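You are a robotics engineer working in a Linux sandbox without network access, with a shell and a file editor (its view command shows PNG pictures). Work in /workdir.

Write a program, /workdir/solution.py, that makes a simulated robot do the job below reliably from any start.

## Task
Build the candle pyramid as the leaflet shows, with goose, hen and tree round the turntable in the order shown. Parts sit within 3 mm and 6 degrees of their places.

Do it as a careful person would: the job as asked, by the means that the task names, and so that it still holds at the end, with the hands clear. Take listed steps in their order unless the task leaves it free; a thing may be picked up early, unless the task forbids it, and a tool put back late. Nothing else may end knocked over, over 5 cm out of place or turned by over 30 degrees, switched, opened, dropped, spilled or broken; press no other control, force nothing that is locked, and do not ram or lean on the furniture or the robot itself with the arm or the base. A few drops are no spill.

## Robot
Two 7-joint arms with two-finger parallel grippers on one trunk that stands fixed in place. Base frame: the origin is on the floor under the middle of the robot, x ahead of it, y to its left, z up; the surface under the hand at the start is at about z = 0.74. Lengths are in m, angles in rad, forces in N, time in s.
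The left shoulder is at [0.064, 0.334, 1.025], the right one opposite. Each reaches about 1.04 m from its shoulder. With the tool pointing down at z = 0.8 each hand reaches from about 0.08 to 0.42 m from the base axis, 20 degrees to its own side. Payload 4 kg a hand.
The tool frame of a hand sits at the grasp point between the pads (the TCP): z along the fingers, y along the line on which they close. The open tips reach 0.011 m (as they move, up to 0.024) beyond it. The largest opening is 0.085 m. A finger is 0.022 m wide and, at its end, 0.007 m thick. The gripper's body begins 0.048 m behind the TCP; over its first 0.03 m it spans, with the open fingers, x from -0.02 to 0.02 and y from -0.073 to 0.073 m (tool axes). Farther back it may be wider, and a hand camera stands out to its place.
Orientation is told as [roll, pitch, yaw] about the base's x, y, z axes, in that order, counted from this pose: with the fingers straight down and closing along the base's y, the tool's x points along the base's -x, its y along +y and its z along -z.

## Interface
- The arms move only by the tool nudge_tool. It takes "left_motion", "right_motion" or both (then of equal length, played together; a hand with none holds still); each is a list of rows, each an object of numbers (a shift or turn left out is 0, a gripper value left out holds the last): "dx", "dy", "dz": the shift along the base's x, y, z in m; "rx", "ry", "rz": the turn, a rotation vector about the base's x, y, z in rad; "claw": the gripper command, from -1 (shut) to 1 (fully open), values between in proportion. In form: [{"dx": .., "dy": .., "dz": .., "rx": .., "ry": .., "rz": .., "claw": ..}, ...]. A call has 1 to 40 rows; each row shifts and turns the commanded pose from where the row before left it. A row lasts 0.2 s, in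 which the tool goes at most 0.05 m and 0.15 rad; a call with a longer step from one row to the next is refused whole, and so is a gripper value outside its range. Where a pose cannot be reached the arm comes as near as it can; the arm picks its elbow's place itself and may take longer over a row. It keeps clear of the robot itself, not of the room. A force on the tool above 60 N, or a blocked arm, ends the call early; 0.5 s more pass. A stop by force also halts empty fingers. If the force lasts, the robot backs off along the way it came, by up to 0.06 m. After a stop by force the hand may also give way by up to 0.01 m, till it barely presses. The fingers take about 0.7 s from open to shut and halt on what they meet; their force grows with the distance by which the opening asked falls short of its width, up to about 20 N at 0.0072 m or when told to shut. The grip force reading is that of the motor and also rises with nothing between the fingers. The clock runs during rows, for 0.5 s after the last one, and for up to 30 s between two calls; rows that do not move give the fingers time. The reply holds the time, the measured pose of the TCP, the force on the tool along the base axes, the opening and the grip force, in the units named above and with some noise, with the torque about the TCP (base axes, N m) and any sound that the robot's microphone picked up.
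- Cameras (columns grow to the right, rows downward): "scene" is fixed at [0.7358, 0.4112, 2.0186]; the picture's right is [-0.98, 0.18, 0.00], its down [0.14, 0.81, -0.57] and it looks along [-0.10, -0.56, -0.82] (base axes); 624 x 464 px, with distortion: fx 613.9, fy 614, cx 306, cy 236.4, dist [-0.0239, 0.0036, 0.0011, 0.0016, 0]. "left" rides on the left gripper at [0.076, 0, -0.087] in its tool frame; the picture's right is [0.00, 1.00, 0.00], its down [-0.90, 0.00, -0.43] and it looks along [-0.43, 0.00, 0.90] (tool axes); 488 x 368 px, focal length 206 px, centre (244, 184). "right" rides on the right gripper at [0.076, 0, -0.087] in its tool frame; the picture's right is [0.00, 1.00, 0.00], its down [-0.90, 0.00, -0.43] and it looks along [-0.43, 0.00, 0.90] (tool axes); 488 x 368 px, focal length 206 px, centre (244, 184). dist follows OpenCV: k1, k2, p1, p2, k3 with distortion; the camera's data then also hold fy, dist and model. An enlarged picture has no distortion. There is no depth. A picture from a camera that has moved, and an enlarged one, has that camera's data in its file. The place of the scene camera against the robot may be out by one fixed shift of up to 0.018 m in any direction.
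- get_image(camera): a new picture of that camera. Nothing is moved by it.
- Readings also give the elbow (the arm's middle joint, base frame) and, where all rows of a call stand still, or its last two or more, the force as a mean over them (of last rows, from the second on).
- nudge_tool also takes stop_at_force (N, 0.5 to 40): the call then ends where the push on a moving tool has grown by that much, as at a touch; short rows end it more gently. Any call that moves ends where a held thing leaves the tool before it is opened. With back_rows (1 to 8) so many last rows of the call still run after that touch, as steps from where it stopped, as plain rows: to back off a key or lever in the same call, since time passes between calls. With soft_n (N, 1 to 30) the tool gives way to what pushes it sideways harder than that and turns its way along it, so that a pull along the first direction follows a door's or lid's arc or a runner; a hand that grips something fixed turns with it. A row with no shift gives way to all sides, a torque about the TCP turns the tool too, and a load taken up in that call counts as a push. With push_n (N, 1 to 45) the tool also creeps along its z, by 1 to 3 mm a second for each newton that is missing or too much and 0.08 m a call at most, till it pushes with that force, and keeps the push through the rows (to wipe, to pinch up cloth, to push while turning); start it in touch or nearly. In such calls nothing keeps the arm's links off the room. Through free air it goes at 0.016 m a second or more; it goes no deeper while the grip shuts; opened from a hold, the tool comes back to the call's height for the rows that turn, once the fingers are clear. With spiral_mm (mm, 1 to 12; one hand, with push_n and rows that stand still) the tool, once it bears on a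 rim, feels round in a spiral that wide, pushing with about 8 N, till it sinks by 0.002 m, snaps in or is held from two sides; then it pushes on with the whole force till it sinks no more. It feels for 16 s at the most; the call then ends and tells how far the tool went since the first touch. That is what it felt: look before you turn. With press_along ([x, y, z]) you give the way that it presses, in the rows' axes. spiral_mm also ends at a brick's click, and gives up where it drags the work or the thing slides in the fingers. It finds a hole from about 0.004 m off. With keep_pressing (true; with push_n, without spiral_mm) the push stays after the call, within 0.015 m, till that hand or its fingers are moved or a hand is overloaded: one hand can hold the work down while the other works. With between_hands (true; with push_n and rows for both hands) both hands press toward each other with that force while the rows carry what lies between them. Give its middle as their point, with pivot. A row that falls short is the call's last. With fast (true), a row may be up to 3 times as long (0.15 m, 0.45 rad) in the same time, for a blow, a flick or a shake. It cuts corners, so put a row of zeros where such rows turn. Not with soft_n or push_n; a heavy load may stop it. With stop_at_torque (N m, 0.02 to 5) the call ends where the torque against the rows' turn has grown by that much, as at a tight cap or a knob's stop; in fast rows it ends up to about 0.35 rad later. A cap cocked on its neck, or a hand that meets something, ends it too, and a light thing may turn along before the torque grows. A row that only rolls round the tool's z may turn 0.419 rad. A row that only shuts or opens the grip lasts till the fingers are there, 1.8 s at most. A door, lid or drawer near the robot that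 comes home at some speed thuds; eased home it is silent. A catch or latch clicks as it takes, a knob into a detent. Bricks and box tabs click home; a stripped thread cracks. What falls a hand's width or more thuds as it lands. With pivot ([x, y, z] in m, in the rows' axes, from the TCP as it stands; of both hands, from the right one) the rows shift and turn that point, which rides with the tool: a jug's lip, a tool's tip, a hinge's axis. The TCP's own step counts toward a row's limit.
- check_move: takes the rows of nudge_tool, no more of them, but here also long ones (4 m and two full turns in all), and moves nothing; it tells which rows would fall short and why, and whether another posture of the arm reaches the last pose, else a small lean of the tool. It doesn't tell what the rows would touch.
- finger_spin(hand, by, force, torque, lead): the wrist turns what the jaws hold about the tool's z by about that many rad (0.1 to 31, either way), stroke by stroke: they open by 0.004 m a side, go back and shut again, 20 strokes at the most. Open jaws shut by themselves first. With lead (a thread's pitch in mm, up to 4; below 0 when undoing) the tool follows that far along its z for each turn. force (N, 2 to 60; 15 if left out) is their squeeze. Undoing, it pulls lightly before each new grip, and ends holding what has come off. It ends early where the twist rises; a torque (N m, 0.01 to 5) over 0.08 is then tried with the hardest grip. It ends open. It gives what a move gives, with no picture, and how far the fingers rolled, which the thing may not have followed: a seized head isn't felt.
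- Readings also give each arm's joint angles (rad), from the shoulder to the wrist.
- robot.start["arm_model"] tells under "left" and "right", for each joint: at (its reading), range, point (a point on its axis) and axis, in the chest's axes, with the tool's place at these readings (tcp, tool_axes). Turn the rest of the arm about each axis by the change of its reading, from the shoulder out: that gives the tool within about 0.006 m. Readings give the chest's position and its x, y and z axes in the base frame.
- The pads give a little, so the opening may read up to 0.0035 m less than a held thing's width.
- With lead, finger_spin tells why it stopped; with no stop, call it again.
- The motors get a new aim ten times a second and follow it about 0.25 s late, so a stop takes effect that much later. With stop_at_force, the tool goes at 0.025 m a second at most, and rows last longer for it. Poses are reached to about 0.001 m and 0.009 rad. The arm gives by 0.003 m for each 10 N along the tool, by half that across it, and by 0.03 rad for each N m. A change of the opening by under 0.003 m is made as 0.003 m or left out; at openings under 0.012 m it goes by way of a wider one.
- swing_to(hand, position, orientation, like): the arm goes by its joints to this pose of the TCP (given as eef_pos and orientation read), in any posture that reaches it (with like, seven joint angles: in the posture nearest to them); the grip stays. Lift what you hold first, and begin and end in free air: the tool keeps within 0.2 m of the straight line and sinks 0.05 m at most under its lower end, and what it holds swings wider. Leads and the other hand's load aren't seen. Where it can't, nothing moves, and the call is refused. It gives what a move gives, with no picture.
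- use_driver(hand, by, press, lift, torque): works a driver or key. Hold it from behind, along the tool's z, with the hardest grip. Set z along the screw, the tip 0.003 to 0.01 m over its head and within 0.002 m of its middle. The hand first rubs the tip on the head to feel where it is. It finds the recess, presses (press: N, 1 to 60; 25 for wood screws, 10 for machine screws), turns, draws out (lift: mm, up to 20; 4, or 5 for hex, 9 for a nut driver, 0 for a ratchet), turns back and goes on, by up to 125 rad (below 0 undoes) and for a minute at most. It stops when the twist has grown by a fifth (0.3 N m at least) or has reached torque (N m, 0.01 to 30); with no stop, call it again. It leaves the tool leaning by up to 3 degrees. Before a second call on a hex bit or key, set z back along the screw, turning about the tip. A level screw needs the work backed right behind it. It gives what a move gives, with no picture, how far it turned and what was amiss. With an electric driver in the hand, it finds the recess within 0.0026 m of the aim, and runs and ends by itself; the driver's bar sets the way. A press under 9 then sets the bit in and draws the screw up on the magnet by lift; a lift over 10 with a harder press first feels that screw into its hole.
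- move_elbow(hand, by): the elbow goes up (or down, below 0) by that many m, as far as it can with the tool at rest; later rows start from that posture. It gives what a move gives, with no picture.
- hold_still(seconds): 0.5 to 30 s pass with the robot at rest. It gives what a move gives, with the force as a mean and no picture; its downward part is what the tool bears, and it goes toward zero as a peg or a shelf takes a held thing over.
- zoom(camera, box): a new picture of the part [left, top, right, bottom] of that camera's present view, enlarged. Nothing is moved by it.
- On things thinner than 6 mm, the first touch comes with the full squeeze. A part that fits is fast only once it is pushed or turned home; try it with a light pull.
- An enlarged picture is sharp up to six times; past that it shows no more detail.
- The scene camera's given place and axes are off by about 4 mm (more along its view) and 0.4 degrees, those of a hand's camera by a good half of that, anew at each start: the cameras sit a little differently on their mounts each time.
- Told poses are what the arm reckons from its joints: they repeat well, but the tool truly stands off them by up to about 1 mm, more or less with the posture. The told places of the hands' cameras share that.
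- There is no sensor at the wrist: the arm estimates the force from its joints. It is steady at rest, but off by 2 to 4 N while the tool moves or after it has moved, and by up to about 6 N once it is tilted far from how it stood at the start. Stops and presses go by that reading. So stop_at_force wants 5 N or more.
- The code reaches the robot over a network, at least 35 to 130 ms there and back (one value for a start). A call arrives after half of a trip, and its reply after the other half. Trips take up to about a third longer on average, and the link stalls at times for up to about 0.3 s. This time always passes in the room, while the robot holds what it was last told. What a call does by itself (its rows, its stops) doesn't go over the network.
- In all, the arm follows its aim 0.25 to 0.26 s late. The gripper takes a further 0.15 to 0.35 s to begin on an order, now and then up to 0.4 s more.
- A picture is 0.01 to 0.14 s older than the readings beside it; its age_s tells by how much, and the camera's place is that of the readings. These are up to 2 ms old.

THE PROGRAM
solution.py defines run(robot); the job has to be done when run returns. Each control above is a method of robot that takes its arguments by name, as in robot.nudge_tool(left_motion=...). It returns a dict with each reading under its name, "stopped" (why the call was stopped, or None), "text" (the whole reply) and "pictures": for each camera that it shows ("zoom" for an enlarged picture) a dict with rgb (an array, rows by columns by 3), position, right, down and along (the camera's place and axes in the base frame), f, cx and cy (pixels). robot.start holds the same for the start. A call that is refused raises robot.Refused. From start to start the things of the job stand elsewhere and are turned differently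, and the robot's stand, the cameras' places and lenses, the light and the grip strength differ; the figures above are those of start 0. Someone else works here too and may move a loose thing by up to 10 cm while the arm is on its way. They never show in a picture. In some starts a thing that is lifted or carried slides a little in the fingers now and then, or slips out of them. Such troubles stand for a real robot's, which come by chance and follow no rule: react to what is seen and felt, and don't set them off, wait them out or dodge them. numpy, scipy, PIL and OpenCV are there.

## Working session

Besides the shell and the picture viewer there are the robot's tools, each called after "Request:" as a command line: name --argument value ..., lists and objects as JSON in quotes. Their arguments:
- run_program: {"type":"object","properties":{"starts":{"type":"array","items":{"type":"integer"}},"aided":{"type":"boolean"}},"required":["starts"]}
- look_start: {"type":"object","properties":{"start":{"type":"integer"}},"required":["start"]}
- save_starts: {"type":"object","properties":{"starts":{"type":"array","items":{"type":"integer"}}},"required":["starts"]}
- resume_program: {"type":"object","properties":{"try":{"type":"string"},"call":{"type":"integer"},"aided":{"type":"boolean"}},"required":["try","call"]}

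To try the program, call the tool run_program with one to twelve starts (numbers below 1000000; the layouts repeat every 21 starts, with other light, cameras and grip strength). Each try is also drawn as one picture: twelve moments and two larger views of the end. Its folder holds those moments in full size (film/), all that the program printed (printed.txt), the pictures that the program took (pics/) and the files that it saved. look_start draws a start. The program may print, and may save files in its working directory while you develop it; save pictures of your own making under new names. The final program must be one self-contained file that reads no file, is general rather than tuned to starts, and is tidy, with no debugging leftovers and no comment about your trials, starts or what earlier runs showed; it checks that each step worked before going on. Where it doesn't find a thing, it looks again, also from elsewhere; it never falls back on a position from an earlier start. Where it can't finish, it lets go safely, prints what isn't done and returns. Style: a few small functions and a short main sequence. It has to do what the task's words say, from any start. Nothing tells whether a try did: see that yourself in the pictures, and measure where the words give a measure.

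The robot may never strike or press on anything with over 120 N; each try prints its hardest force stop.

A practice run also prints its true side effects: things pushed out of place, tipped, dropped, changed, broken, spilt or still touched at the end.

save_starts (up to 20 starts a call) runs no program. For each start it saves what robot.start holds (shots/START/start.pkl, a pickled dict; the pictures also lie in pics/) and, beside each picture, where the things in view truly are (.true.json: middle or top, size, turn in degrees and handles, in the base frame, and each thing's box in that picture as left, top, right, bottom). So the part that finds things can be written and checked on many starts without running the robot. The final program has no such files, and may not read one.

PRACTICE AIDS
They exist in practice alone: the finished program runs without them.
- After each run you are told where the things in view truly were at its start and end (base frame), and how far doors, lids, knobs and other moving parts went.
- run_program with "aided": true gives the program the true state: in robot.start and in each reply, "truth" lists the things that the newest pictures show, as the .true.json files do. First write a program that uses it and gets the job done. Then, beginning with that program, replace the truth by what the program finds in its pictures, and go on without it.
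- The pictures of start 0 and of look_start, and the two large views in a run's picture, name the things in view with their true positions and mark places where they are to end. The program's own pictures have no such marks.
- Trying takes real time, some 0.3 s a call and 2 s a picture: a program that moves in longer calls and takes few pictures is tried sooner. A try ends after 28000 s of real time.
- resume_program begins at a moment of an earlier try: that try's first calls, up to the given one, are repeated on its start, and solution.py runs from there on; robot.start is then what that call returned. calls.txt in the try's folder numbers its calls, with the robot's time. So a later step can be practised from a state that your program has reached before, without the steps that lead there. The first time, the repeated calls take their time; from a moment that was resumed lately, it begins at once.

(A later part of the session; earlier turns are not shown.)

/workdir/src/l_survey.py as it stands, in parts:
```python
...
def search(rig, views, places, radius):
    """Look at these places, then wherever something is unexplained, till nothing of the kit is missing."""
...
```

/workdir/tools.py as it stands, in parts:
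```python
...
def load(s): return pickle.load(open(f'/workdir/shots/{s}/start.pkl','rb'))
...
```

```bash
cd /workdir; cut -c1-150 runs/014_start2/notes.txt
```

```text
22 t=31 c=9 base base(0.78) v4,6,8,10 [0.7001 0.1313 0.7415]
89 t=94 c=22 found stand(0.77) 0.3906
89 t=94 c=30 found rack(0.69) 0.382
89 t=94 c=81 calib base(0.73) stand(0.76) rack(0.69) [1.8 0.9 0.6 | -0.1 -0.0 -0.2] [-0.6 -2.4 2.6 | -0.0 -0.0 -0.3] [-9.3 -0.8 0.2 | -0.2 0.0 0.1]
89 t=94 c=83 seat turntable(0.19) [-8.8 -40.5 -2.5 | -13.9 2.8 0.0]
89 t=94 c=84 seat column(0.29) [1.1 -0.6 -10.0 | -0.3 -0.1 0.0]
89 t=94 c=85 seat column(0.27) [-1.2 8.1 -11.4 | 12.6 7.1 0.0]
89 t=94 c=86 seat column(0.16) [-0.6 -4.9 -15.4 | -14.9 2.7 -0.0]
89 t=94 c=88 seat yoke(0.18) [6.3 -9.7 -7.1 | -1.4 0.8 1.9]
89 t=94 c=89 seat candle(0.37) [5.5 3.1 -29.2 | -5.0 -25.2 -0.0]
89 t=94 c=89 seat candle(0.48) [25.9 -15.9 -22.5 | -18.5 -36.3 -0.0]
89 t=94 c=90 seat candle(0.40) [14.8 -11.9 -22.6 | -18.0 -20.2 0.0]
89 t=94 c=91 slot candle(0.86) 0.9104 [-0.3 0.4 -0.1 | 0.1 -0.1 -14.0]
89 t=94 c=92 slot candle(0.88) 0.8786 [0.1 -0.0 -0.1 | 0.0 -0.2 2.5]
89 t=94 c=93 slot candle(0.83) 0.8721 [0.2 0.1 -0.3 | 0.2 -0.3 17.8]
89 t=94 c=93 slot column(0.78) 0.8811 [0.3 0.1 0.8 | -0.0 -0.3 -7.0]
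89 t=94 c=94 slot column(0.76) 0.9036 [0.1 -0.0 0.7 | -0.0 -0.3 0.7]
89 t=94 c=94 slot column(0.77) 0.9424 [-0.1 -0.1 0.7 | -0.0 -0.2 -9.2]
89 t=94 c=95 slot vane(0.33) 0.313 [-1.5 32.7 22.6 | 10.3 51.5 -33.6]
89 t=94 c=96 slot vane(0.37) 0.3528 [0.1 -17.2 30.6 | -13.0 45.1 38.5]
89 t=94 c=96 slot vane(0.84) 1.019 [-0.1 0.7 -0.0 | -0.3 -0.3 -0.4]
89 t=94 c=97 slot vane(0.32) 0.3082 [7.8 2.5 27.6 | -19.0 55.6 5.3]
89 t=94 c=97 slot vane(0.86) 1.012 [0.4 0.8 -0.3 | -0.0 0.0 -0.8]
89 t=94 c=98 slot vane(0.87) 1.051 [0.6 0.9 -0.5 | 0.0 0.1 -0.9]
89 t=94 c=103 found yoke(0.96) 0.3878
89 t=94 c=111 found turntable(0.83) 0.2362
89 t=94 c=115 found hub(0.91) 0.2892
89 t=94 c=119 found tree(0.87) 0.3179
89 t=94 c=124 found hen(0.78) 0.2814
89 t=94 c=128 found goose(0.76) 0.299
89 t=94 c=134 found block(0.85) 0.2903
89 t=94 c=139 found tripod(0.76) 0.284
89 t=94 c=147 found vane(0.78) 0.3961
89 t=94 c=154 found vane(0.80) 0.3723
89 t=94 c=160 found vane(0.72) 0.3408
89 t=94 c=161 surveyed []
89 t=94 c=162 plan candle 100.1 any None [0.014] 0
89 t=94 c=162 plan candle 100.1 any None [0.014] 0
89 t=94 c=162 plan candle 100.1 any None [0.014] 0
89 t=94 c=162 plan column 100.1 any None [0.0154] 0
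89 t=94 c=163 plan column 100.1 any None [0.0154] 0
89 t=94 c=163 plan column 100.1 any None [0.0154] 0
89 t=94 c=171 plan vane 100.3 any None [0.0102] 0
89 t=94 c=171 plan vane 100.3 any None [0.0102] 0
89 t=94 c=172 plan vane 100.3 any None [0.0102] 0
89 t=94 c=173 plan yoke 100.1 any None [0.018] 0
89 t=94 c=173 plan hub 100.1 any None [0.0158] 0
89 t=94 c=174 plan tree 100.1 any None [0.0268] 0
89 t=94 c=174 plan hen 100.3 any None [0.022] 0
89 t=94 c=175 plan goose 100.2 any None [0.022] 0
89 t=94 c=176 plan vane 101.1 any None [0.0102] 0
89 t=94 c=176 plan vane 101.1 any None [0.0102] 0
89 t=94 c=177 plan vane 101.1 any None [0.0102] 0
89 t=94 c=178 plan turntable 0.2663 left [0] [0.008] 0
93 t=128 c=178 locate turntable(0.83) v60,61 0 [0.1 0.6 -0.3 | 0.1 -0.1 -0.1]
96 t=133 c=178 closed None 0.0077 0.008 [-1.5 -1.7 -0.8]
97 t=135 c=178 plan turntable 0.1543 left [46] [0.008] 0
103 t=144 c=180 locate turntable(0.67) v62,63,64 1 [0.2 2.1 -5.3 | 1.7 -0.1 0.4]
103 t=144 c=181 measure turntable(0.68) base(0.80) v62,63,64 [0.1 0.4 0.2 | 0.1 0.1 -0.1]
103 t=144 c=181 error turntable(0.67) [0.7 1.5 30.6 | 1.5 -0.8 -0.0]
104 t=147 c=181 plan turntable 0.009806 left [46] [0.008] 0
108 t=148 c=182 locate turntable(0.69) v65,66,67 1 [-0.1 0.2 0.1 | 0.0 0.0 -0.1]
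108 t=148 c=182 measure turntable(0.70) base(0.79) v65,66,67 [-0.0 0.1 -0.0 | 0.0 0.0 -0.0]
108 t=148 c=182 error turntable(0.69) [0.1 -0.2 36.4 | -0.1 -0.0 -0.0]
112 t=151 c=183 locate turntable(0.68) v68,69,70 1 [0.0 -0.2 -0.2 | -0.1 0.0 -0.1]
112 t=151 c=183 measure turntable(0.69) base(0.76) v68,69,70 [0.0 0.1 -0.0 | 0.0 0.0 -0.0]
112 t=151 c=183 error turntable(0.68) [0.2 -0.7 17.2 | -0.2 -0.0 -0.0]
112 t=151 c=183 aim [-0.1 -0.3 16.9 | -0.1 0.0 0.0]
113 t=154 c=183 down False [0.1 -0.1 -0.2 | -0.2 -0.0 -0.0] [ 0.5 -1.8 -0.8]
116 t=154 c=184 locate turntable(0.71) v71,72,73 1 [0.1 -0.1 -0.1 | -0.0 0.0 0.1]
116 t=154 c=184 measure turntable(0.70) base(0.79) v71,72,73 [-0.0 0.0 -0.1 | -0.0 -0.0 -0.0]
116 t=154 c=184 error turntable(0.71) [0.2 -0.2 -0.1 | -0.1 0.0 -0.0]
122 t=159 c=185 locate turntable(0.68) v74,75,76 1 [0.1 0.2 -0.2 | 0.0 -0.0 -0.0]
122 t=159 c=186 measure turntable(0.68) base(0.80) v74,75,76 [-0.0 0.1 -0.0 | -0.0 0.0 0.0]
122 t=159 c=186 error turntable(0.68) [0.3 -0.2 -0.1 | -0.1 0.0 -0.0]
122 t=159 c=192 plan goose 1.049 right [42] [0.0168] 0
128 t=180 c=193 locate goose(0.63) v77,78 2.5 [-0.7 1.8 1.3 | 0.4 -0.1 -0.8]
131 t=184 c=193 closed None 0.0163 0.0168 [-0.9 -2.  -0.2]
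132 t=186 c=194 plan goose 1.497 right [130] [0.0168] 13.81
140 t=201 c=195 closed None 0.0077 0.008 [ 1.2 -2.9 -1. ]
145 t=206 c=195 riders turntable(0.68) [1]
145 t=206 c=195 spin turntable(0.68) v79 [0.0 0.0 0.0 | 0.0 -0.0 13.8]
145 t=206 c=196 plan goose 1.607 right [130] [0.0168] 29.76
150 t=213 c=197 closed None 0.0077 0.008 [ 0.  -1.4 -1.1]
156 t=219 c=197 riders turntable(0.68) [1]
156 t=219 c=197 spin turntable(0.68) v80,81 [0.0 0.0 0.0 | 0.0 -0.0 29.8]
156 t=219 c=198 plan goose 1.509 right [130] [0.0168] 5.713
161 t=227 c=198 closed None 0.0077 0.008 [-1.  -1.8 -1.9]
167 t=231 c=198 riders turntable(0.68) [1]
167 t=231 c=198 spin turntable(0.68) v82,83 [0.0 0.0 0.0 | 0.0 -0.0 5.7]
167 t=231 c=199 plan goose 1.522 right [130] [0.0168] 6.083
172 t=238 c=199 closed None 0.0077 0.008 [-1.4 -1.9 -1.8]
178 t=242 c=199 riders turntable(0.68) [1]
178 t=242 c=199 spin turntable(0.68) v84,85 [0.0 0.0 0.0 | 0.0 -0.0 6.1]
178 t=242 c=201 plan goose 1.549 right [130] [0.0168] 8.389
184 t=251 c=201 closed None 0.0079 0.008 [-0.3 -3.9 -1.9]
190 t=256 c=201 riders turntable(0.68) [1]
190 t=256 c=201 spin turntable(0.68) v86,87 [0.0 0.0 0.0 | 0.0 -0.0 8.4]
190 t=256 c=202 plan goose 1.527 right [130] [0.0168] 34.42
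195 t=263 c=202 closed None 0.0079 0.008 [-1.9 -1.6 -1.6]
201 t=269 c=202 riders turntable(0.68) [1]
201 t=269 c=202 spin turntable(0.68) v88,89 [0.0 0.0 0.0 | 0.0 -0.0 34.4]
201 t=269 c=204 plan goose 1.645 right [130] [0.0168] 31.73
207 t=280 c=204 closed None 0.0077 0.008 [-1.6 -1.7 -1.2]
213 t=286 c=204 riders turntable(0.68) [1]
213 t=286 c=204 spin turntable(0.68) v90,91 [0.0 0.0 0.0 | 0.0 -0.0 31.7]
213 t=286 c=205 plan goose 1.454 right [130] [0.0168] -10.41
219 t=294 c=206 closed None 0.0077 0.008 [-1.1 -2.6 -0.2]
225 t=298 c=206 riders turntable(0.68) [1]
225 t=298 c=206 spin turntable(0.68) v92,93 [0.0 0.0 0.0 | -0.0 0.0 -10.4]
225 t=298 c=207 plan goose 1.448 right [130] [0.0168] -13.96
231 t=306 c=207 closed None 0.0077 0.008 [-0.3 -1.4 -0.1]
237 t=311 c=207 riders turntable(0.68) [1]
237 t=311 c=207 spin turntable(0.68) v94,95 [0.0 0.0 0.0 | -0.0 0.0 -14.0]
237 t=311 c=208 plan goose 1.657 right [130] [0.0168] 32.33
243 t=320 c=209 closed None 0.0077 0.008 [-0.6 -2.  -1.5]
249 t=326 c=209 riders turntable(0.68) [1]
249 t=326 c=209 spin turntable(0.68) v96,97 [0.0 0.0 0.0 | 0.0 -0.0 32.3]
249 t=326 c=210 plan goose 1.641 right [130] [0.0168] 34.03
255 t=334 c=210 closed None 0.0079 0.008 [-0.1 -2.5  0.3]
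261 t=341 c=211 riders turntable(0.68) [1]
261 t=341 c=211 spin turntable(0.68) v98,99 [0.0 0.0 0.0 | 0.0 -0.0 34.0]
261 t=341 c=212 plan goose 1.588 right [130] [0.0168] -12.49
266 t=348 c=212 closed None 0.0079 0.008 [ 0.6 -1.9  0.4]
272 t=353 c=212 riders turntable(0.68) [1]
272 t=353 c=212 spin turntable(0.68) v100,101 [0.0 0.0 0.0 | -0.0 0.0 -12.5]
272 t=353 c=213 plan goose 1.69 right [130] [0.0168] 34.75
278 t=362 c=214 closed None 0.0077 0.008 [-0.2 -1.1 -0.5]
284 t=368 c=214 riders turntable(0.68) [1]
284 t=368 c=214 spin turntable(0.68) v102,103 [0.0 0.0 0.0 | 0.0 -0.0 34.8]
284 t=368 c=215 plan goose 1.565 right [130] [0.0168] -12.74
289 t=375 c=215 closed None 0.0077 0.008 [ 0.  -0.9  0.9]
295 t=380 c=215 riders turntable(0.68) [1]
295 t=380 c=215 spin turntable(0.68) v104,105 [0.0 0.0 0.0 | -0.0 0.0 -12.7]
303 t=402 c=220 plan goose 1.542 right [42] [0.0168] 0
306 t=406 c=220 locate goose(0.56) v106 2.5 [0.9 1.4 -0.8 | -0.0 -1.9 1.7]
309 t=410 c=220 closed None 0.0163 0.0168 [ 0.1  0.3 -0.2]
310 t=412 c=220 plan goose 0.6971 right [130] [0.0168] 0
313 t=425 c=228 refused swing_to was refused: it found no way there; nothing moved
320 t=433 c=228 riders turntable(0.68) [1]
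320 t=433 c=229 locate goose(0.66) v107,108,109 1 [1.2 1.0 -1.6 | -0.2 -0.9 7.1]
320 t=433 c=229 measure goose(0.65) turntable(0.72) v107,108,109 [-0.7 -1.1 -1.2 | -0.4 -0.0 -0.1]
320 t=433 c=229 error goose(0.66) [-2.2 1.0 26.1 | 1.4 0.3 9.0]
321 t=435 c=229 plan goose 0.26 right [130] [0.0168] 0
326 t=438 c=230 riders turntable(0.68) [1]
326 t=438 c=231 locate goose(0.67) v110,111,112 1 [-0.5 0.0 -0.6 | 0.0 -0.1 1.9]
326 t=438 c=231 measure goose(0.66) turntable(0.77) v110,111,112 [-0.2 0.3 -0.1 | 0.4 0.1 -0.0]
326 t=438 c=231 error goose(0.67) [-0.1 0.1 25.8 | 0.8 -0.4 1.8]
330 t=441 c=231 riders turntable(0.68) [1]
330 t=441 c=232 locate goose(0.70) v113,114,115 1 [-0.3 -0.5 -1.1 | 0.4 0.5 0.0]
330 t=441 c=232 measure goose(0.70) turntable(0.76) v113,114,115 [0.0 0.0 -0.1 | 0.0 0.0 -0.1]
330 t=441 c=232 error goose(0.70) [1.1 -0.0 6.6 | -0.2 -0.3 -0.2]
330 t=441 c=232 aim [0.7 -0.0 6.4 | -0.3 -0.1 -0.3]
334 t=443 c=232 riders turntable(0.68) [1]
334 t=443 c=233 locate goose(0.72) v116,117,118 1 [0.1 0.3 -0.5 | 0.5 0.2 0.4]
334 t=443 c=233 measure goose(0.71) turntable(0.76) v116,117,118 [0.0 -0.2 -0.1 | -0.0 -0.0 0.1]
334 t=443 c=233 error goose(0.72) [-0.1 -0.6 6.9 | -0.2 -0.1 -0.2]
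334 t=443 c=233 aim [-0.3 0.1 7.1 | -0.0 0.1 0.0]
335 t=446 c=233 down False [0.2 0.1 0.1 | -0.2 -0.1 -0.2] [-2.2 -3.7  1.9]
338 t=446 c=233 riders turntable(0.68) [1]
338 t=446 c=234 locate goose(0.61) v119,120,121 2.5 [-0.4 0.7 -0.3 | 0.6 0.2 -0.1]
338 t=446 c=234 measure goose(0.63) turntable(0.75) v119,120,121 [0.5 -0.1 0.3 | -0.6 -1.7 0.0]
338 t=446 c=234 error goose(0.61) [-0.6 -0.3 1.1 | -2.1 0.7 -0.3]
344 t=450 c=234 riders turntable(0.68) [1]
344 t=450 c=235 locate goose(0.62) v122,123,124 2.5 [0.1 -0.8 -0.5 | -0.6 -0.2 0.1]
344 t=450 c=235 measure goose(0.63) turntable(0.74) v122,123,124 [-0.5 0.2 -0.3 | 0.5 1.6 -0.2]
344 t=450 c=236 error goose(0.62) [0.1 -0.2 0.3 | 0.0 0.0 0.0]
344 t=450 c=239 plan hen 1.09 right [65] [0.0168] 0
348 t=458 c=240 locate hen(0.79) v125,126 1 [-0.3 0.1 0.3 | 0.6 -0.3 0.2]
351 t=462 c=240 closed None 0.0163 0.01683 [-1.6 -2.5  2. ]
352 t=464 c=240 plan hen 0.528 right [153] [0.0168] 0
355 t=473 c=241 refused swing_to was refused: it found no way there; nothing moved
356 t=473 c=241 refused swing_to was refused: it found no way there; nothing moved
363 t=481 c=242 riders turntable(0.68) [0.75]
363 t=481 c=242 locate hen(0.73) v127,128,129 1 [-0.0 1.2 0.2 | 0.7 -0.0 1.1]
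363 t=481 c=243 measure hen(0.74) turntable(0.69) v127,128,129 [-0.0 0.6 0.9 | 0.1 0.0 0.1]
363 t=481 c=243 error hen(0.73) [0.7 -0.0 24.8 | 0.1 -0.6 0.2]
367 t=484 c=243 riders turntable(0.68) [0.8627]
367 t=484 c=243 locate hen(0.71) v130,131,132 1 [0.6 -0.9 0.5 | -0.1 0.1 0.2]
367 t=484 c=243 measure hen(0.68) turntable(0.75) v130,131,132 [-0.2 -0.1 0.3 | 0.0 0.1 -0.1]
367 t=484 c=243 error hen(0.71) [0.3 -1.1 6.9 | -0.8 -0.4 -0.2]
367 t=484 c=243 aim [0.5 -1.1 6.8 | -0.9 -0.4 -0.4]
371 t=485 c=244 riders turntable(0.68) [0.869]
371 t=485 c=244 locate hen(0.70) v133,134,135 1 [-0.0 0.1 0.3 | 0.4 0.4 0.6]
371 t=485 c=244 measure hen(0.67) turntable(0.75) v133,134,135 [-0.0 0.2 0.0 | 0.1 0.0 0.0]
371 t=485 c=244 error hen(0.70) [-0.4 0.5 7.0 | -0.1 0.2 0.0]
371 t=485 c=244 aim [-0.1 -0.0 7.0 | 0.0 0.1 0.3]
372 t=488 c=244 down False [0.1 -0.3 -0.3 | -0.3 0.1 0.0] [-0.3 -2.6  2.8]
375 t=488 c=244 riders turntable(0.68) [0.8571]
375 t=488 c=245 locate hen(0.64) v136,137,138 2.5 [-0.2 0.4 0.6 | 1.0 0.2 0.4]
375 t=488 c=245 measure hen(0.66) turntable(0.74) v136,137,138 [-0.1 0.0 0.3 | 0.5 0.2 0.0]
375 t=488 c=245 error hen(0.64) [0.2 0.1 0.2 | -0.5 -0.2 -0.1]
381 t=492 c=246 riders turntable(0.68) [0.8072]
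381 t=492 c=246 locate hen(0.70) v139,140,141 1 [-0.3 -0.0 0.4 | -0.6 -0.2 0.2]
381 t=492 c=246 measure hen(0.71) turntable(0.72) v139,140,141 [-0.1 -0.1 -0.0 | -0.6 -0.3 -0.0]
381 t=492 c=246 error hen(0.70) [0.1 0.1 -0.0 | -0.5 -0.3 0.3]
381 t=492 c=248 plan tree 0.4595 left [4] [0.0268] 0
386 t=503 c=248 locate tree(0.92) v142,143 0 [-0.2 1.4 0.8 | 0.1 0.0 0.8]
389 t=507 c=248 closed None 0.0269 0.0268 [-0.7 -1.8 -2.2]
390 t=510 c=248 plan tree 0.345 left [62] [0.0268] 0
398 t=529 c=252 riders turntable(0.68) [0.8492]
398 t=529 c=252 locate tree(0.86) v144,145,146 0 [-0.6 0.0 -1.2 | -0.2 -0.1 2.4]
398 t=529 c=253 measure tree(0.88) turntable(0.66) v144,145,146 [0.7 0.3 -0.5 | -0.1 -0.1 0.1]
398 t=529 c=253 error tree(0.86) [1.2 0.5 25.0 | 0.2 0.3 0.0]
402 t=531 c=253 riders turntable(0.68) [0.8754]
402 t=531 c=253 locate tree(0.85) v147,148,149 0 [-0.2 0.2 -0.6 | 0.4 0.2 1.4]
402 t=531 c=253 measure tree(0.84) turntable(0.68) v147,148,149 [0.0 -0.2 -0.3 | 0.0 -0.0 -0.1]
402 t=531 c=253 error tree(0.85) [-0.1 -0.7 6.8 | 0.2 -0.3 -0.0]
402 t=531 c=253 aim [0.2 0.0 6.5 | 0.4 -0.3 -0.0]
403 t=533 c=253 down False [-0.1 -0.0 -0.1 | 0.0 0.1 -0.0] [ 0.1 -1.6 -0.5]
405 t=533 c=253 riders turntable(0.68) [0.8146]
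405 t=533 c=254 locate tree(0.79) v150,151 1 [-0.0 1.3 0.6 | 1.5 -0.3 21.6]
405 t=533 c=254 measure tree(0.78) turntable(0.64) v150,151 [0.1 0.3 -0.0 | 0.0 -0.1 -0.1]
405 t=533 c=254 error tree(0.79) [-0.3 -0.9 0.3 | -1.5 0.4 0.0]
411 t=537 c=254 riders turntable(0.68) [0.8674]
411 t=537 c=254 locate tree(0.85) v152,153,154 0 [0.2 -1.1 0.3 | -1.7 0.2 -0.2]
411 t=537 c=254 measure tree(0.84) turntable(0.70) v152,153,154 [0.1 -0.2 0.2 | 0.1 0.0 0.1]
411 t=537 c=254 error tree(0.85) [-0.2 -0.0 0.3 | 0.2 -0.1 -0.0]
411 t=537 c=255 plan column 0.2546 left [0] [0.0154] 0
415 t=544 c=256 locate column(0.74) v155 1 [0.6 0.6 0.9 | -0.3 0.0 -1.1]
418 t=548 c=256 closed None 0.0149 0.0154 [ 0.  -1.7 -1. ]
419 t=550 c=256 plan column 0.1404 left [50] [0.0154] 0
426 t=563 c=260 locate column(0.71) v156,157,158 1 [0.6 -0.3 0.5 | 0.3 -0.1 -2.1]
426 t=563 c=261 measure column(0.71) base(0.81) v156,157,158 [-0.5 0.1 0.1 | -0.1 -0.0 0.1]
426 t=563 c=261 error column(0.71) [0.7 -0.3 33.6 | 0.5 -0.2 -0.0]
430 t=565 c=261 locate column(0.66) v159,160,161 1 [-0.2 0.1 -0.4 | -0.0 0.1 -0.3]
430 t=565 c=262 measure column(0.69) base(0.76) v159,160,161 [0.1 0.2 -0.2 | -0.0 0.0 0.0]
430 t=565 c=262 error column(0.66) [0.2 0.1 14.4 | 0.1 -0.1 0.0]
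430 t=565 c=262 aim [-0.3 0.2 14.7 | 0.0 0.1 0.0]
431 t=569 c=262 down False [0.3 0.0 0.1 | 0.1 -0.1 0.0] [-1.6 -2.1 -2.1]
434 t=569 c=262 locate column(0.67) v162,163,164 1 [0.3 -0.2 -0.2 | -0.1 -0.1 -0.3]
434 t=569 c=263 measure column(0.65) base(0.78) v162,163,164 [0.1 -0.1 -0.0 | 0.0 -0.0 -0.0]
434 t=569 c=263 error column(0.67) [0.7 -0.1 -0.1 | -0.1 -0.2 0.0]
440 t=573 c=263 locate column(0.69) v165,166,167 1 [-0.4 0.1 0.2 | -0.1 0.1 -0.3]
440 t=573 c=264 measure column(0.67) base(0.78) v165,166,167 [-0.1 0.0 0.2 | -0.0 -0.0 0.0]
440 t=573 c=264 error column(0.69) [0.6 0.1 -0.2 | -0.1 -0.0 -0.0]
440 t=573 c=264 plan column 0.1657 left [0] [0.0154] 0
445 t=580 c=265 locate column(0.73) v168,169 1 [-0.4 0.0 0.1 | -0.1 0.2 0.5]
448 t=584 c=265 closed None 0.0144 0.0154 [-2.5 -2.5 -2.2]
449 t=586 c=265 plan column 0.06571 left [50] [0.0154] 0
456 t=597 c=267 locate column(0.74) v170,171,172 1 [1.1 -0.1 1.5 | -0.0 -0.2 -0.4]
456 t=597 c=268 measure column(0.77) base(0.78) v170,171,172 [0.3 -0.8 0.1 | 0.1 -0.1 0.1]
456 t=597 c=268 error column(0.74) [0.5 1.6 35.9 | 0.0 -0.3 -0.0]
460 t=600 c=268 locate column(0.70) v173,174,175 1 [0.0 0.2 -0.3 | 0.1 -0.0 -0.2]
460 t=600 c=268 measure column(0.71) base(0.78) v173,174,175 [0.2 0.3 -0.1 | -0.0 -0.0 0.0]
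460 t=600 c=268 error column(0.70) [-0.1 0.1 14.4 | 0.1 -0.2 -0.0]
460 t=600 c=268 aim [-0.2 -0.2 14.8 | 0.0 0.1 -0.0]
461 t=603 c=268 down False [0.4 0.2 0.0 | 0.1 -0.2 0.0] [-1.3 -2.1 -0.3]
464 t=603 c=269 locate column(0.73) v176,177,178 1 [-0.0 -0.2 0.1 | -0.0 -0.2 0.2]
464 t=603 c=269 measure column(0.75) base(0.75) v176,177,178 [-0.1 -0.1 -0.1 | -0.0 0.0 -0.1]
464 t=603 c=269 error column(0.73) [0.3 0.0 0.2 | 0.1 -0.3 0.0]
470 t=608 c=270 locate column(0.69) v179,180,181 1 [0.1 -0.4 -0.8 | -0.3 0.2 -0.5]
470 t=608 c=270 measure column(0.70) base(0.81) v179,180,181 [0.0 0.2 -0.1 | -0.0 -0.0 0.0]
470 t=608 c=270 error column(0.69) [0.5 -0.3 -0.3 | -0.3 -0.1 0.0]
470 t=608 c=271 plan column 0.332 right [1] [0.0154] 0
477 t=625 c=273 locate column(0.71) v182,183 1 [0.8 0.6 0.9 | -0.1 0.1 -0.5]
480 t=629 c=273 closed None 0.0149 0.0154 [-0.5 -2.2 -1. ]
481 t=631 c=273 plan column 0.2212 right [50] [0.0154] 0
484 t=639 c=274 refused swing_to was refused: it found no way there; nothing moved
485 t=639 c=274 refused swing_to was refused: it found no way there; nothing moved
488 t=642 c=274 refused swing_to was refused: it found no way there; nothing moved
491 t=645 c=274 refused swing_to was refused: it found no way there; nothing moved
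496 t=650 c=275 locate column(0.69) v184,185,186 1 [-0.9 1.6 -1.3 | -0.3 0.0 0.2]
496 t=650 c=276 measure column(0.68) base(0.82) v184,185,186 [-0.1 0.7 -0.1 | -0.0 0.1 -0.1]
496 t=650 c=276 error column(0.69) [0.4 1.0 33.4 | -0.1 -0.0 -0.0]
500 t=653 c=276 locate column(0.69) v187,188,189 1 [-0.1 -0.6 0.7 | 0.0 0.1 -0.3]
500 t=653 c=277 measure column(0.69) base(0.82) v187,188,189 [-0.0 -0.1 0.1 | -0.0 0.0 0.0]
500 t=653 c=277 error column(0.69) [0.3 -0.4 15.7 | -0.0 -0.1 -0.0]
500 t=653 c=277 aim [-0.5 -0.1 15.7 | 0.1 -0.0 -0.0]
501 t=657 c=277 down False [-0.0 0.2 0.0 | 0.0 -0.1 -0.0] [-1.6 -2.2  2.9]
504 t=657 c=277 locate column(0.73) v190,191,192 1 [0.2 0.3 -0.1 | -0.1 0.0 -0.4]
504 t=657 c=278 measure column(0.70) base(0.83) v190,191,192 [0.0 0.1 0.1 | 0.0 0.0 0.0]
504 t=657 c=278 error column(0.73) [0.3 0.1 -0.1 | -0.0 0.1 -0.0]
510 t=660 c=278 locate column(0.73) v193,194,195 1 [0.2 -0.3 -0.3 | -0.3 0.0 -2.1]
510 t=660 c=278 measure column(0.73) base(0.82) v193,194,195 [0.2 -0.2 -0.1 | -0.0 -0.0 -0.0]
510 t=660 c=278 error column(0.73) [0.2 0.1 -0.3 | -0.1 0.3 -0.0]
510 t=660 c=279 plan yoke 0.3178 left [5] [0.018] 0
515 t=671 c=280 locate yoke(0.91) v196,197 0 [-0.0 -0.1 1.0 | 0.1 0.0 0.0]
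518 t=675 c=280 closed None 0.018 0.018 [-0.8 -2.3 -2.2]
519 t=677 c=280 plan yoke 0.1661 left [150] [0.018] 0
525 t=685 c=282 locate yoke(0.77) v198,199,200 1 [-0.3 -1.1 -0.4 | 0.4 -0.0 0.0]
525 t=685 c=282 measure yoke(0.74) base(0.82) v198,199,200 [-0.4 -0.4 0.4 | -0.0 0.1 -0.1]
525 t=685 c=282 error yoke(0.77) [0.4 -0.1 68.1 | 0.1 -0.2 -0.1]
529 t=688 c=283 locate yoke(0.73) v201,202,203 1 [0.9 1.2 0.7 | -0.0 -0.2 -0.1]
529 t=688 c=283 measure yoke(0.74) base(0.79) v201,202,203 [0.2 0.0 0.1 | -0.1 0.0 -0.1]
529 t=688 c=283 error yoke(0.73) [1.2 0.7 50.2 | 0.1 -0.4 -0.1]
529 t=688 c=283 aim [0.9 0.6 50.7 | -0.1 -0.2 0.0]
533 t=690 c=283 locate yoke(0.74) v204,205,206 1 [-0.1 0.1 -0.4 | -0.0 0.1 -0.1]
533 t=690 c=284 measure yoke(0.75) base(0.81) v204,205,206 [-0.1 -0.1 -0.1 | -0.0 0.0 -0.0]
533 t=690 c=284 error yoke(0.74) [-0.3 -0.1 49.0 | 0.3 0.0 -0.1]
533 t=690 c=284 aim [-0.1 0.1 49.8 | -0.0 0.0 -0.1]
534 t=696 c=284 down False [0.6 -0.2 0.0 | 0.0 -0.2 -0.2] [-2.2 -0.8  0.5]
537 t=696 c=284 locate yoke(0.73) v207,208,209 1 [0.3 -0.1 -0.4 | 0.2 0.0 0.1]
537 t=696 c=285 measure yoke(0.75) base(0.81) v207,208,209 [0.1 -0.1 -0.2 | 0.1 -0.1 0.1]
537 t=696 c=285 error yoke(0.73) [1.1 -0.2 0.1 | 0.0 -0.1 -0.2]
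543 t=700 c=285 locate yoke(0.78) v210,211,212 1 [-0.1 0.0 -0.1 | 0.1 -0.0 0.2]
543 t=700 c=286 measure yoke(0.79) base(0.83) v210,211,212 [-0.0 0.2 -0.2 | 0.1 -0.1 -0.0]
543 t=700 c=286 error yoke(0.78) [1.1 -0.2 0.3 | -0.0 -0.1 -0.1]
543 t=700 c=287 plan candle 0.1555 left [24] [0.014] 0
547 t=708 c=287 locate candle(0.89) v213 0 [1.1 -0.4 0.8 | -0.4 -0.2 0.1]
550 t=712 c=287 closed None 0.0139 0.014 [-2.2 -1.4 -0.9]
551 t=714 c=288 plan candle 0.1114 left [70] [0.014] 0
559 t=731 c=291 locate candle(0.84) v214,215,216 1 [0.1 -0.0 -1.4 | 0.0 0.3 -8.2]
559 t=731 c=291 measure candle(0.78) base(0.78) v214,215,216 [0.1 -0.8 -0.3 | -0.0 -0.0 -0.0]
559 t=731 c=291 error candle(0.84) [-0.8 0.6 36.5 | -0.1 0.2 0.0]
563 t=734 c=292 locate candle(0.76) v217,218,219 1 [0.1 0.2 -0.2 | -0.1 -0.0 -0.1]
563 t=734 c=292 measure candle(0.81) base(0.75) v217,218,219 [0.1 0.1 -0.2 | 0.0 -0.0 0.0]
563 t=734 c=292 error candle(0.76) [-0.2 0.2 19.0 | 0.1 0.3 0.0]
563 t=734 c=292 aim [-0.3 0.2 19.1 | 0.2 0.1 0.0]
564 t=737 c=292 down False [0.4 -0.0 -0.3 | 0.0 -0.2 -0.0] [-1.6 -1.3  0.2]
565 t=737 c=292 locate candle(0.68) v220 1 [-0.1 -1.1 1.8 | -0.4 0.1 -0.1]
565 t=737 c=292 measure candle(0.66) base(0.87) v220 [0.3 0.3 0.2 | 0.1 -0.0 0.0]
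565 t=737 c=292 error candle(0.68) [1.6 -1.3 1.9 | -0.3 -0.4 -0.0]
571 t=741 c=292 locate candle(0.82) v221,222,223 0 [0.1 1.0 -1.9 | 0.1 -0.0 1.4]
571 t=741 c=293 measure candle(0.85) base(0.76) v221,222,223 [-0.1 -0.2 -0.4 | -0.0 -0.0 0.0]
571 t=741 c=293 error candle(0.82) [0.4 -0.1 0.4 | 0.1 0.1 0.0]
571 t=741 c=294 plan candle 0.1931 left [25] [0.014] 0
576 t=747 c=294 locate candle(0.89) v224,225 0 [0.4 0.3 0.0 | -0.1 0.1 -0.6]
579 t=751 c=295 closed None 0.0139 0.014 [ 0.6 -0.3  1.5]
580 t=754 c=295 plan candle 0.1201 left [70] [0.014] 0
589 t=774 c=301 locate candle(0.76) v226,227,228 1 [-0.5 -0.5 -0.2 | -0.5 0.2 -0.3]
589 t=774 c=301 measure candle(0.75) base(0.74) v226,227,228 [-0.3 0.1 0.5 | -0.1 0.1 -0.1]
589 t=774 c=301 error candle(0.76) [1.1 -0.3 36.8 | -0.3 -0.3 0.0]
593 t=776 c=302 locate candle(0.75) v229,230,231 1 [0.8 -0.0 0.0 | 0.2 -0.0 -0.5]
593 t=776 c=302 measure candle(0.72) base(0.71) v229,230,231 [0.2 -0.1 -0.1 | -0.1 0.0 0.1]
593 t=776 c=302 error candle(0.75) [0.0 0.4 19.1 | 0.3 -0.1 -0.0]
593 t=776 c=302 aim [0.0 0.7 19.1 | 0.1 0.2 -0.0]
597 t=778 c=302 locate candle(0.81) v232,233,234 0 [-0.8 0.3 0.0 | 0.1 -0.0 -0.9]
597 t=778 c=303 measure candle(0.76) base(0.72) v232,233,234 [-0.2 0.2 0.0 | 0.0 0.0 -0.0]
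597 t=778 c=303 error candle(0.81) [0.2 -0.6 19.2 | 0.3 0.0 -0.0]
597 t=778 c=303 aim [-0.1 -0.5 19.0 | 0.1 0.1 -0.0]
598 t=782 c=303 down False [-0.3 -0.1 -0.0 | -0.2 0.0 0.0] [-1.6 -1.2  0.8]
600 t=782 c=303 locate candle(0.68) v235,236 1 [-0.5 -0.3 0.1 | -0.1 -0.1 0.2]
600 t=782 c=303 measure candle(0.69) base(0.70) v235,236 [-0.3 0.1 0.2 | -0.0 0.0 -0.1]
600 t=782 c=303 error candle(0.68) [0.0 -0.3 -0.2 | -0.2 -0.1 0.0]
606 t=785 c=303 locate candle(0.86) v237,238,239 0 [0.2 0.1 -0.1 | 0.1 -0.3 -1.4]
606 t=785 c=304 measure candle(0.85) base(0.72) v237,238,239 [0.2 -0.1 -0.5 | 0.0 -0.0 0.0]
606 t=785 c=304 error candle(0.86) [-0.1 -0.2 0.3 | 0.1 0.1 -0.0]
606 t=785 c=305 plan candle 0.2315 right [28] [0.014] 0
613 t=804 c=310 locate candle(0.92) v240,241 0 [0.9 -0.6 -0.8 | -0.3 0.0 -1.5]
616 t=808 c=310 closed None 0.0137 0.014 [-0.2 -2.1  2.4]
617 t=810 c=310 plan candle 0.06381 right [70] [0.014] 0
624 t=821 c=314 locate candle(0.88) v242,243,244 0 [-1.3 0.2 -0.6 | 0.4 -0.2 -0.5]
624 t=821 c=314 measure candle(0.91) base(0.77) v242,243,244 [-0.1 -0.5 -0.3 | -0.0 -0.0 0.1]
624 t=821 c=314 error candle(0.88) [-0.7 1.3 38.4 | 0.5 -0.0 0.0]
628 t=824 c=314 locate candle(0.86) v245,246,247 0 [0.7 1.3 -0.3 | 1.2 0.2 -0.6]
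628 t=824 c=315 measure candle(0.83) base(0.75) v245,246,247 [0.1 -0.4 -0.5 | -0.0 -0.1 0.1]
628 t=824 c=315 error candle(0.86) [0.1 1.4 18.8 | 1.3 0.1 -0.0]
628 t=824 c=315 aim [0.5 1.7 19.4 | 1.2 0.2 0.0]
632 t=825 c=315 locate candle(0.83) v248,249,250 0 [-0.1 -0.0 -0.5 | 0.2 0.3 -0.3]
632 t=825 c=315 measure candle(0.81) base(0.69) v248,249,250 [-0.0 0.0 -0.1 | -0.0 -0.0 0.1]
632 t=825 c=315 error candle(0.83) [-0.3 0.1 19.2 | 0.0 0.5 0.0]
632 t=825 c=315 aim [-0.0 -0.1 18.8 | 0.1 0.2 0.0]
633 t=829 c=315 down False [-0.1 1.1 0.4 | 0.4 -0.0 0.0] [-2.2  0.2  4.2]
636 t=829 c=315 locate candle(0.85) v251,252,253 0 [-0.5 1.5 1.1 | 1.5 0.3 -0.5]
636 t=829 c=315 measure candle(0.81) base(0.75) v251,252,253 [0.0 -0.1 -0.0 | 0.0 -0.0 -0.0]
636 t=829 c=316 error candle(0.85) [-0.9 4.4 1.1 | 2.9 0.4 0.0]
642 t=833 c=316 locate candle(0.85) v254,255,256 0 [0.7 -3.2 -0.1 | -1.6 -0.2 0.3]
642 t=833 c=316 measure candle(0.86) base(0.81) v254,255,256 [0.0 0.3 0.2 | 0.0 0.0 -0.1]
642 t=833 c=316 error candle(0.85) [0.1 0.6 0.5 | 0.8 -0.0 -0.0]
642 t=833 c=316 plan hub 0.1853 right [8] [0.0158] 0
647 t=839 c=317 locate hub(0.94) v257,258 0 [1.1 -1.4 -1.2 | 0.1 -0.3 0.0]
650 t=843 c=317 closed None 0.0156 0.0158 [-0.7 -2.3  3.9]
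651 t=845 c=317 plan hub 0.1202 right [48] [0.0158] 0
657 t=853 c=319 locate hub(0.86) v259,260,261 0 [-0.3 0.7 -1.5 | -0.0 -0.1 0.1]
```

View /workdir/runs/014_start2/film.png

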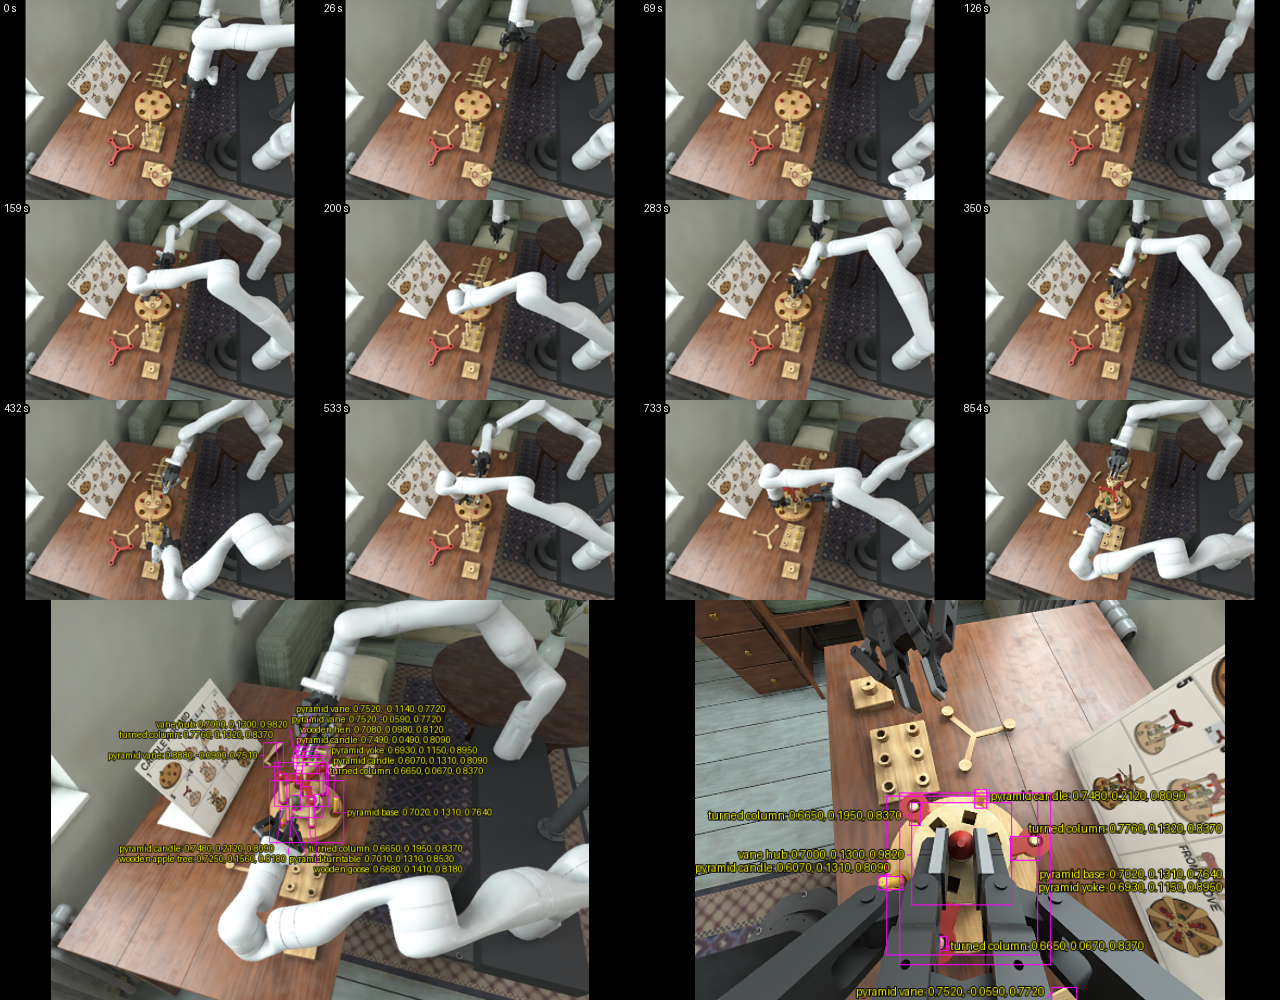

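```bash
cd /workdir; export OPENBLAS_NUM_THREADS=1; cat > dev/n.py <<'E'
"""compact notes: python3 dev/n.py run start [from_call [to_call]] ; with a range the full lines"""
import sys,glob,re
d=glob.glob(f'/workdir/runs/{int(sys.argv[1]):03d}_start{sys.argv[2]}')[0]
L=[l.split(' ',3) for l in open(d+'/notes.txt')]
if len(sys.argv)>3:
    a=int(sys.argv[3]);b=int(sys.argv[4]) if len(sys.argv)>4 else 1e9
    for n,t,c,x in L:
        if a<=int(n)<=b and not x.startswith(('riders','error')): print(n,x.rstrip()[:140])
    sys.exit()
out=[];line='';last=None
for i,(n,t,c,x) in enumerate(L):
    w=x.split();k=w[0]
    if k=='plan' and w[3]=='any' and i+1<len(L) and L[i+1][0]==n: continue
    if k=='plan':
        if w[1]!=last or 'placed' in line or len(line)>170:
            out.append(line);line=f'{n} {t} {c} {w[1]}:';last=w[1]
        line+=f' P{w[3][0]}{float(w[2]):.1f}'+('' if w[3]=='any' else 'x'*(x.split('[')[1].split(']')[0].strip().count(' ')>0))+(f'@{float(w[-1]):.0f}' if float(w[-1]) else '')
    elif k=='locate':
        m=float(re.search(r'\((.*?)\)',x)[1]);v=[float(z) for z in re.search(r'\[(.*?)\]',x)[1].replace('|','').split()]
        s=sum(z*z for z in v[:3])**.5
        line+=f' {m*10:.0f}'+(f'(!{s:.0f})' if s>3 else '') if m>.45 else f' LOW{m:.2f}(!{s:.0f})'
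    elif k=='closed': line+=' grip'+('' if w[1]=='None' else 'STOP')
    elif k=='down': line+=' down'+('STOP' if w[1]=='True' else '')
    elif k=='refused': line+=' r'
    elif k=='spun': line+=f' spun{float(w[2]):.0f}'
    elif k=='error':
        if i+1==len(L) or L[i+1][3].split()[0] in('plan','review','doubted','riders','end') and L[i+1][3].split()[0]!='riders': line+=' '+x[x.index('['):].strip()
    elif k in('trouble','review','surveyed','end','doubted','base','calib') or k=='found' and (i>60 or float(re.search(r'\((.*?)\)',x)[1])<.6):
        out.append(line);line='';last=None;out.append(f'{n} {t} {c} {x.strip()[:130]}')
out.append(line);print('\n'.join(l for l in out if l))
E
python3 dev/n.py 14 3; python3 dev/n.py 14 4; python3 - <<'E'
import pickle,collections
for s in (2,3,4):
  st,log=pickle.load(open(f'runs/014_start{s}/log.pkl','rb'))
  c=collections.defaultdict(list);t=0
  for n,k,r,tag,dt in log:
    c[n].append((dt,r.get('clock',t)-t));t=r.get('clock',t)
  print(s,[(n,len(v),round(sum(x[0] for x in v)),round(sum(x[1] for x in v))) for n,v in c.items()])
E
```

```text
26 t=47 c=10 base base(0.77) v4,6,8,10 [0.7029 0.1058 0.7409]
87 t=118 c=72 calib base(0.76) stand(0.75) rack(0.69) [-1.1 -0.9 3.3 | 0.0 -0.3 -0.0] [1.6 1.8 0.6 | -0.0 -0.0 0.1] [-5.6 6.6 -9.8 | 0.0 -0.2 0.
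87 t=118 c=149 surveyed []
87 t=118 c=165 turntable: Pl0.3 8 grip Pl0.1 8 8 down 7 7 [0.0 0.5 -0.3 | -0.0 0.1 0.0]
116 t=189 c=175 goose: Pl1.0 8 grip Pl0.5 8 8 8 down 7 7 [0.7 -0.1 0.2 | -0.6 -0.1 0.7]
153 t=244 c=187 hen: Pl1.4 r 8 grip Pl0.7 r r 8 7 down 6 7 [-0.6 -0.2 0.4 | 0.1 -0.1 -1.7]
192 t=304 c=195 tree: Pr0.8 9 grip Pr0.5 9 8 down 8 9 [-0.3 0.3 0.3 | 0.2 0.4 0.0]
220 t=339 c=201 column: Pl0.2 7 grip Pl0.1 7 7 down 7 7 [-0.4 -0.2 -0.4 | 0.2 0.0 -0.0] Pl0.1 7 grip Pl0.1 6 6 down 6 7 [-0.2 -0.2 -0.3 | 0.2 0.2 0.0] Pr0.5 7 grip Pr0.3 r 6 7 down 7 7 [0.6 -0.1 -0.2 | -0.0 -1.1 -0.0]
317 t=490 c=231 yoke: Pl0.4 8 grip Pl0.1 7 7 down 7 7 [0.6 -0.7 0.3 | 0.0 -0.2 0.1]
347 t=543 c=243 candle: Pl0.2 9 grip Pl0.0 8 8 down 7 9 [-0.2 -0.3 0.1 | -0.1 -0.1 0.0] Pr0.2 9 grip Pr0.1 8 8 8 down 8 8 [-0.4 -0.0 0.4 | -0.5 0.1 0.0] Pl0.3 9 grip Pl0.1 9 9 down 9 9 [0.0 0.3 0.6 | 0.1 -0.1 -0.0]
441 t=674 c=266 hub: Pl0.2 9 grip Pl0.1 8 9 8 9 down 9 9 [1.3 0.8 -0.9 | -0.6 1.0 -0.0]
484 t=729 c=275 vane: Pl0.5 8 grip Pl0.2 8 9 down 9 9 [0.8 0.2 0.8 | 0.2 3.6 -1.0] Pr0.5 9 grip Pr0.3 8 8 down 8 8 [0.8 -0.1 1.0 | -0.3 3.1 -0.3] Pl0.5 9 grip Pl0.3 r r 8 8 8 down 9 9 [0.5 -0.2 1.1 | -0.1 3.3 0.3]
580 t=878 c=308 vane: Pr5.7x 9 grip Pr4.6x r
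21 t=31 c=9 base base(0.80) v4,6,8,10 [0.7141 0.1151 0.7397]
73 t=84 c=58 calib base(0.78) stand(0.74) rack(0.73) [-1.2 0.3 1.0 | 0.2 0.2 -0.1] [-2.1 -1.3 -0.1 | -0.1 0.1 -0.2] [10.7 -2.2 1.8 | -0.1 -0.1 
73 t=84 c=119 found column(0.35) 0.1812
73 t=84 c=142 surveyed []
73 t=84 c=158 turntable: Pl0.3 8 grip Pl0.1 7 7 down 8 7 [-0.1 0.0 -0.4 | -0.0 -0.1 -0.0]
101 t=148 c=170 goose: Pl0.8 7 grip Pl0.4 8 7 7 down 7 7 [0.0 -0.5 0.3 | -0.2 0.0 1.3]
132 t=186 c=178 hen: Pa100.4 8 grip Pr4.6@-53 grip Pr3.4 8 grip Pr0.5 8 [-31.8 53.4 25.9 | -2.7 4.5 -120.8] Pr10.2x 8 grip Pl4.7x r 8 grip Pr0.6 r 7 [30.1 51.9 27.2 | 0.4 0.1 119.8]
210 t=326 c=200 hen: Pr11.0x 8 grip Pl5.6x@-25 grip Pl4.4x 8 grip Pr0.5 7 8 8 down 7 8 [0.0 -0.5 0.1 | 0.1 0.2 -0.1]
278 t=440 c=221 tree: Pl0.2 9 grip Pl0.1 7 8 down 8 9 [0.2 -0.3 0.4 | 0.1 0.2 -0.0]
306 t=481 c=228 column: Pl0.1 8 grip Pl0.0 6 6 down 6 7 [0.3 0.0 -0.2 | 0.1 -0.0 -0.0] Pl0.1 8 grip Pl0.1 7 7 7 down 7 8 [0.7 0.5 -0.8 | 0.2 -0.2 -0.0] Pr0.2 7 grip Pr0.1 8 8 down 8 7 [0.4 0.3 -0.4 | 0.3 -0.2 -0.0]
396 t=602 c=254 yoke: Pl0.4 9 grip Pl0.1 7 7 down 7 8 [0.1 0.1 0.3 | -0.1 0.0 -0.0]
427 t=643 c=260 candle: Pl0.1 9 grip Pl0.1 7 8 downSTOP 7 7 7 down 7 9 [-0.1 0.5 -0.1 | 0.5 -0.3 -0.0] Pl0.2 8 grip Pl0.1 8 8 down 7 8 [0.4 0.3 -0.1 | -0.1 -0.0 0.0] Pr0.3 8 grip
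503 t=724 c=276 candle: Pr0.2 r 9 8 down 8 8 [0.3 0.1 -1.4 | -0.0 0.1 0.0]
522 t=745 c=280 hub: Pr0.3 10 grip Pr0.1 9 [-4.4 0.0 38.6 | -0.2 -1.1 -0.0] Pr0.0 9 9 downSTOP 9 9 downSTOP 9 9 downSTOP 9 9 9 downSTOP 9
568 t=787 c=286 trouble the hub would not go in
578 t=795 c=287 doubted hen(0.75) (np.float64(0.43506493506493504), np.float64(0.487012987012987)) hen(0.76) [1.8 -1.2 -1.1 | 2.5 -0.2 1.6]
578 t=795 c=287 doubted goose(0.74) (np.float64(0.3076923076923077), np.float64(0.5769230769230769)) goose(0.37) [0.6 -2.6 -1.8 | 2.9 1.9 -0.3]
578 t=795 c=287 review v249,250,251,252,253,254,255 [goose]
591 t=819 c=290 trouble no way was found to bring a goose to its place
602 t=826 c=291 doubted hen(0.75) (np.float64(0.43506493506493504), np.float64(0.487012987012987)) hen(0.75) [1.8 -1.2 -1.1 | 2.4 -0.2 1.5]
602 t=826 c=291 review v259,260,261,262,263,264,265,266 []
602 t=826 c=291 trouble no way was found to bring a goose to its place
612 t=830 c=292 doubted hen(0.75) (np.float64(0.43506493506493504), np.float64(0.487012987012987)) hen(0.75) [1.8 -1.2 -1.1 | 2.5 -0.2 1.5]
612 t=830 c=292 review v267,268,269,270,271,272,273,274 []
612 t=830 c=293 trouble no way was found to bring a goose to its place
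622 t=833 c=293 doubted hen(0.75) (np.float64(0.43506493506493504), np.float64(0.487012987012987)) hen(0.75) [1.8 -1.2 -1.1 | 2.6 -0.3 1.6]
622 t=833 c=293 review v275,276,277,278,279,280,281,282 []
622 t=833 c=294 trouble no way was found to bring a goose to its place
2 [('swing_to', 152, 792, 405), ('zoom', 262, 364, 0), ('nudge_tool', 244, 890, 449)]
3 [('swing_to', 162, 970, 519), ('zoom', 269, 419, 0), ('nudge_tool', 161, 654, 387)]
4 [('swing_to', 148, 851, 440), ('zoom', 283, 384, 0), ('nudge_tool', 191, 726, 392)]
```

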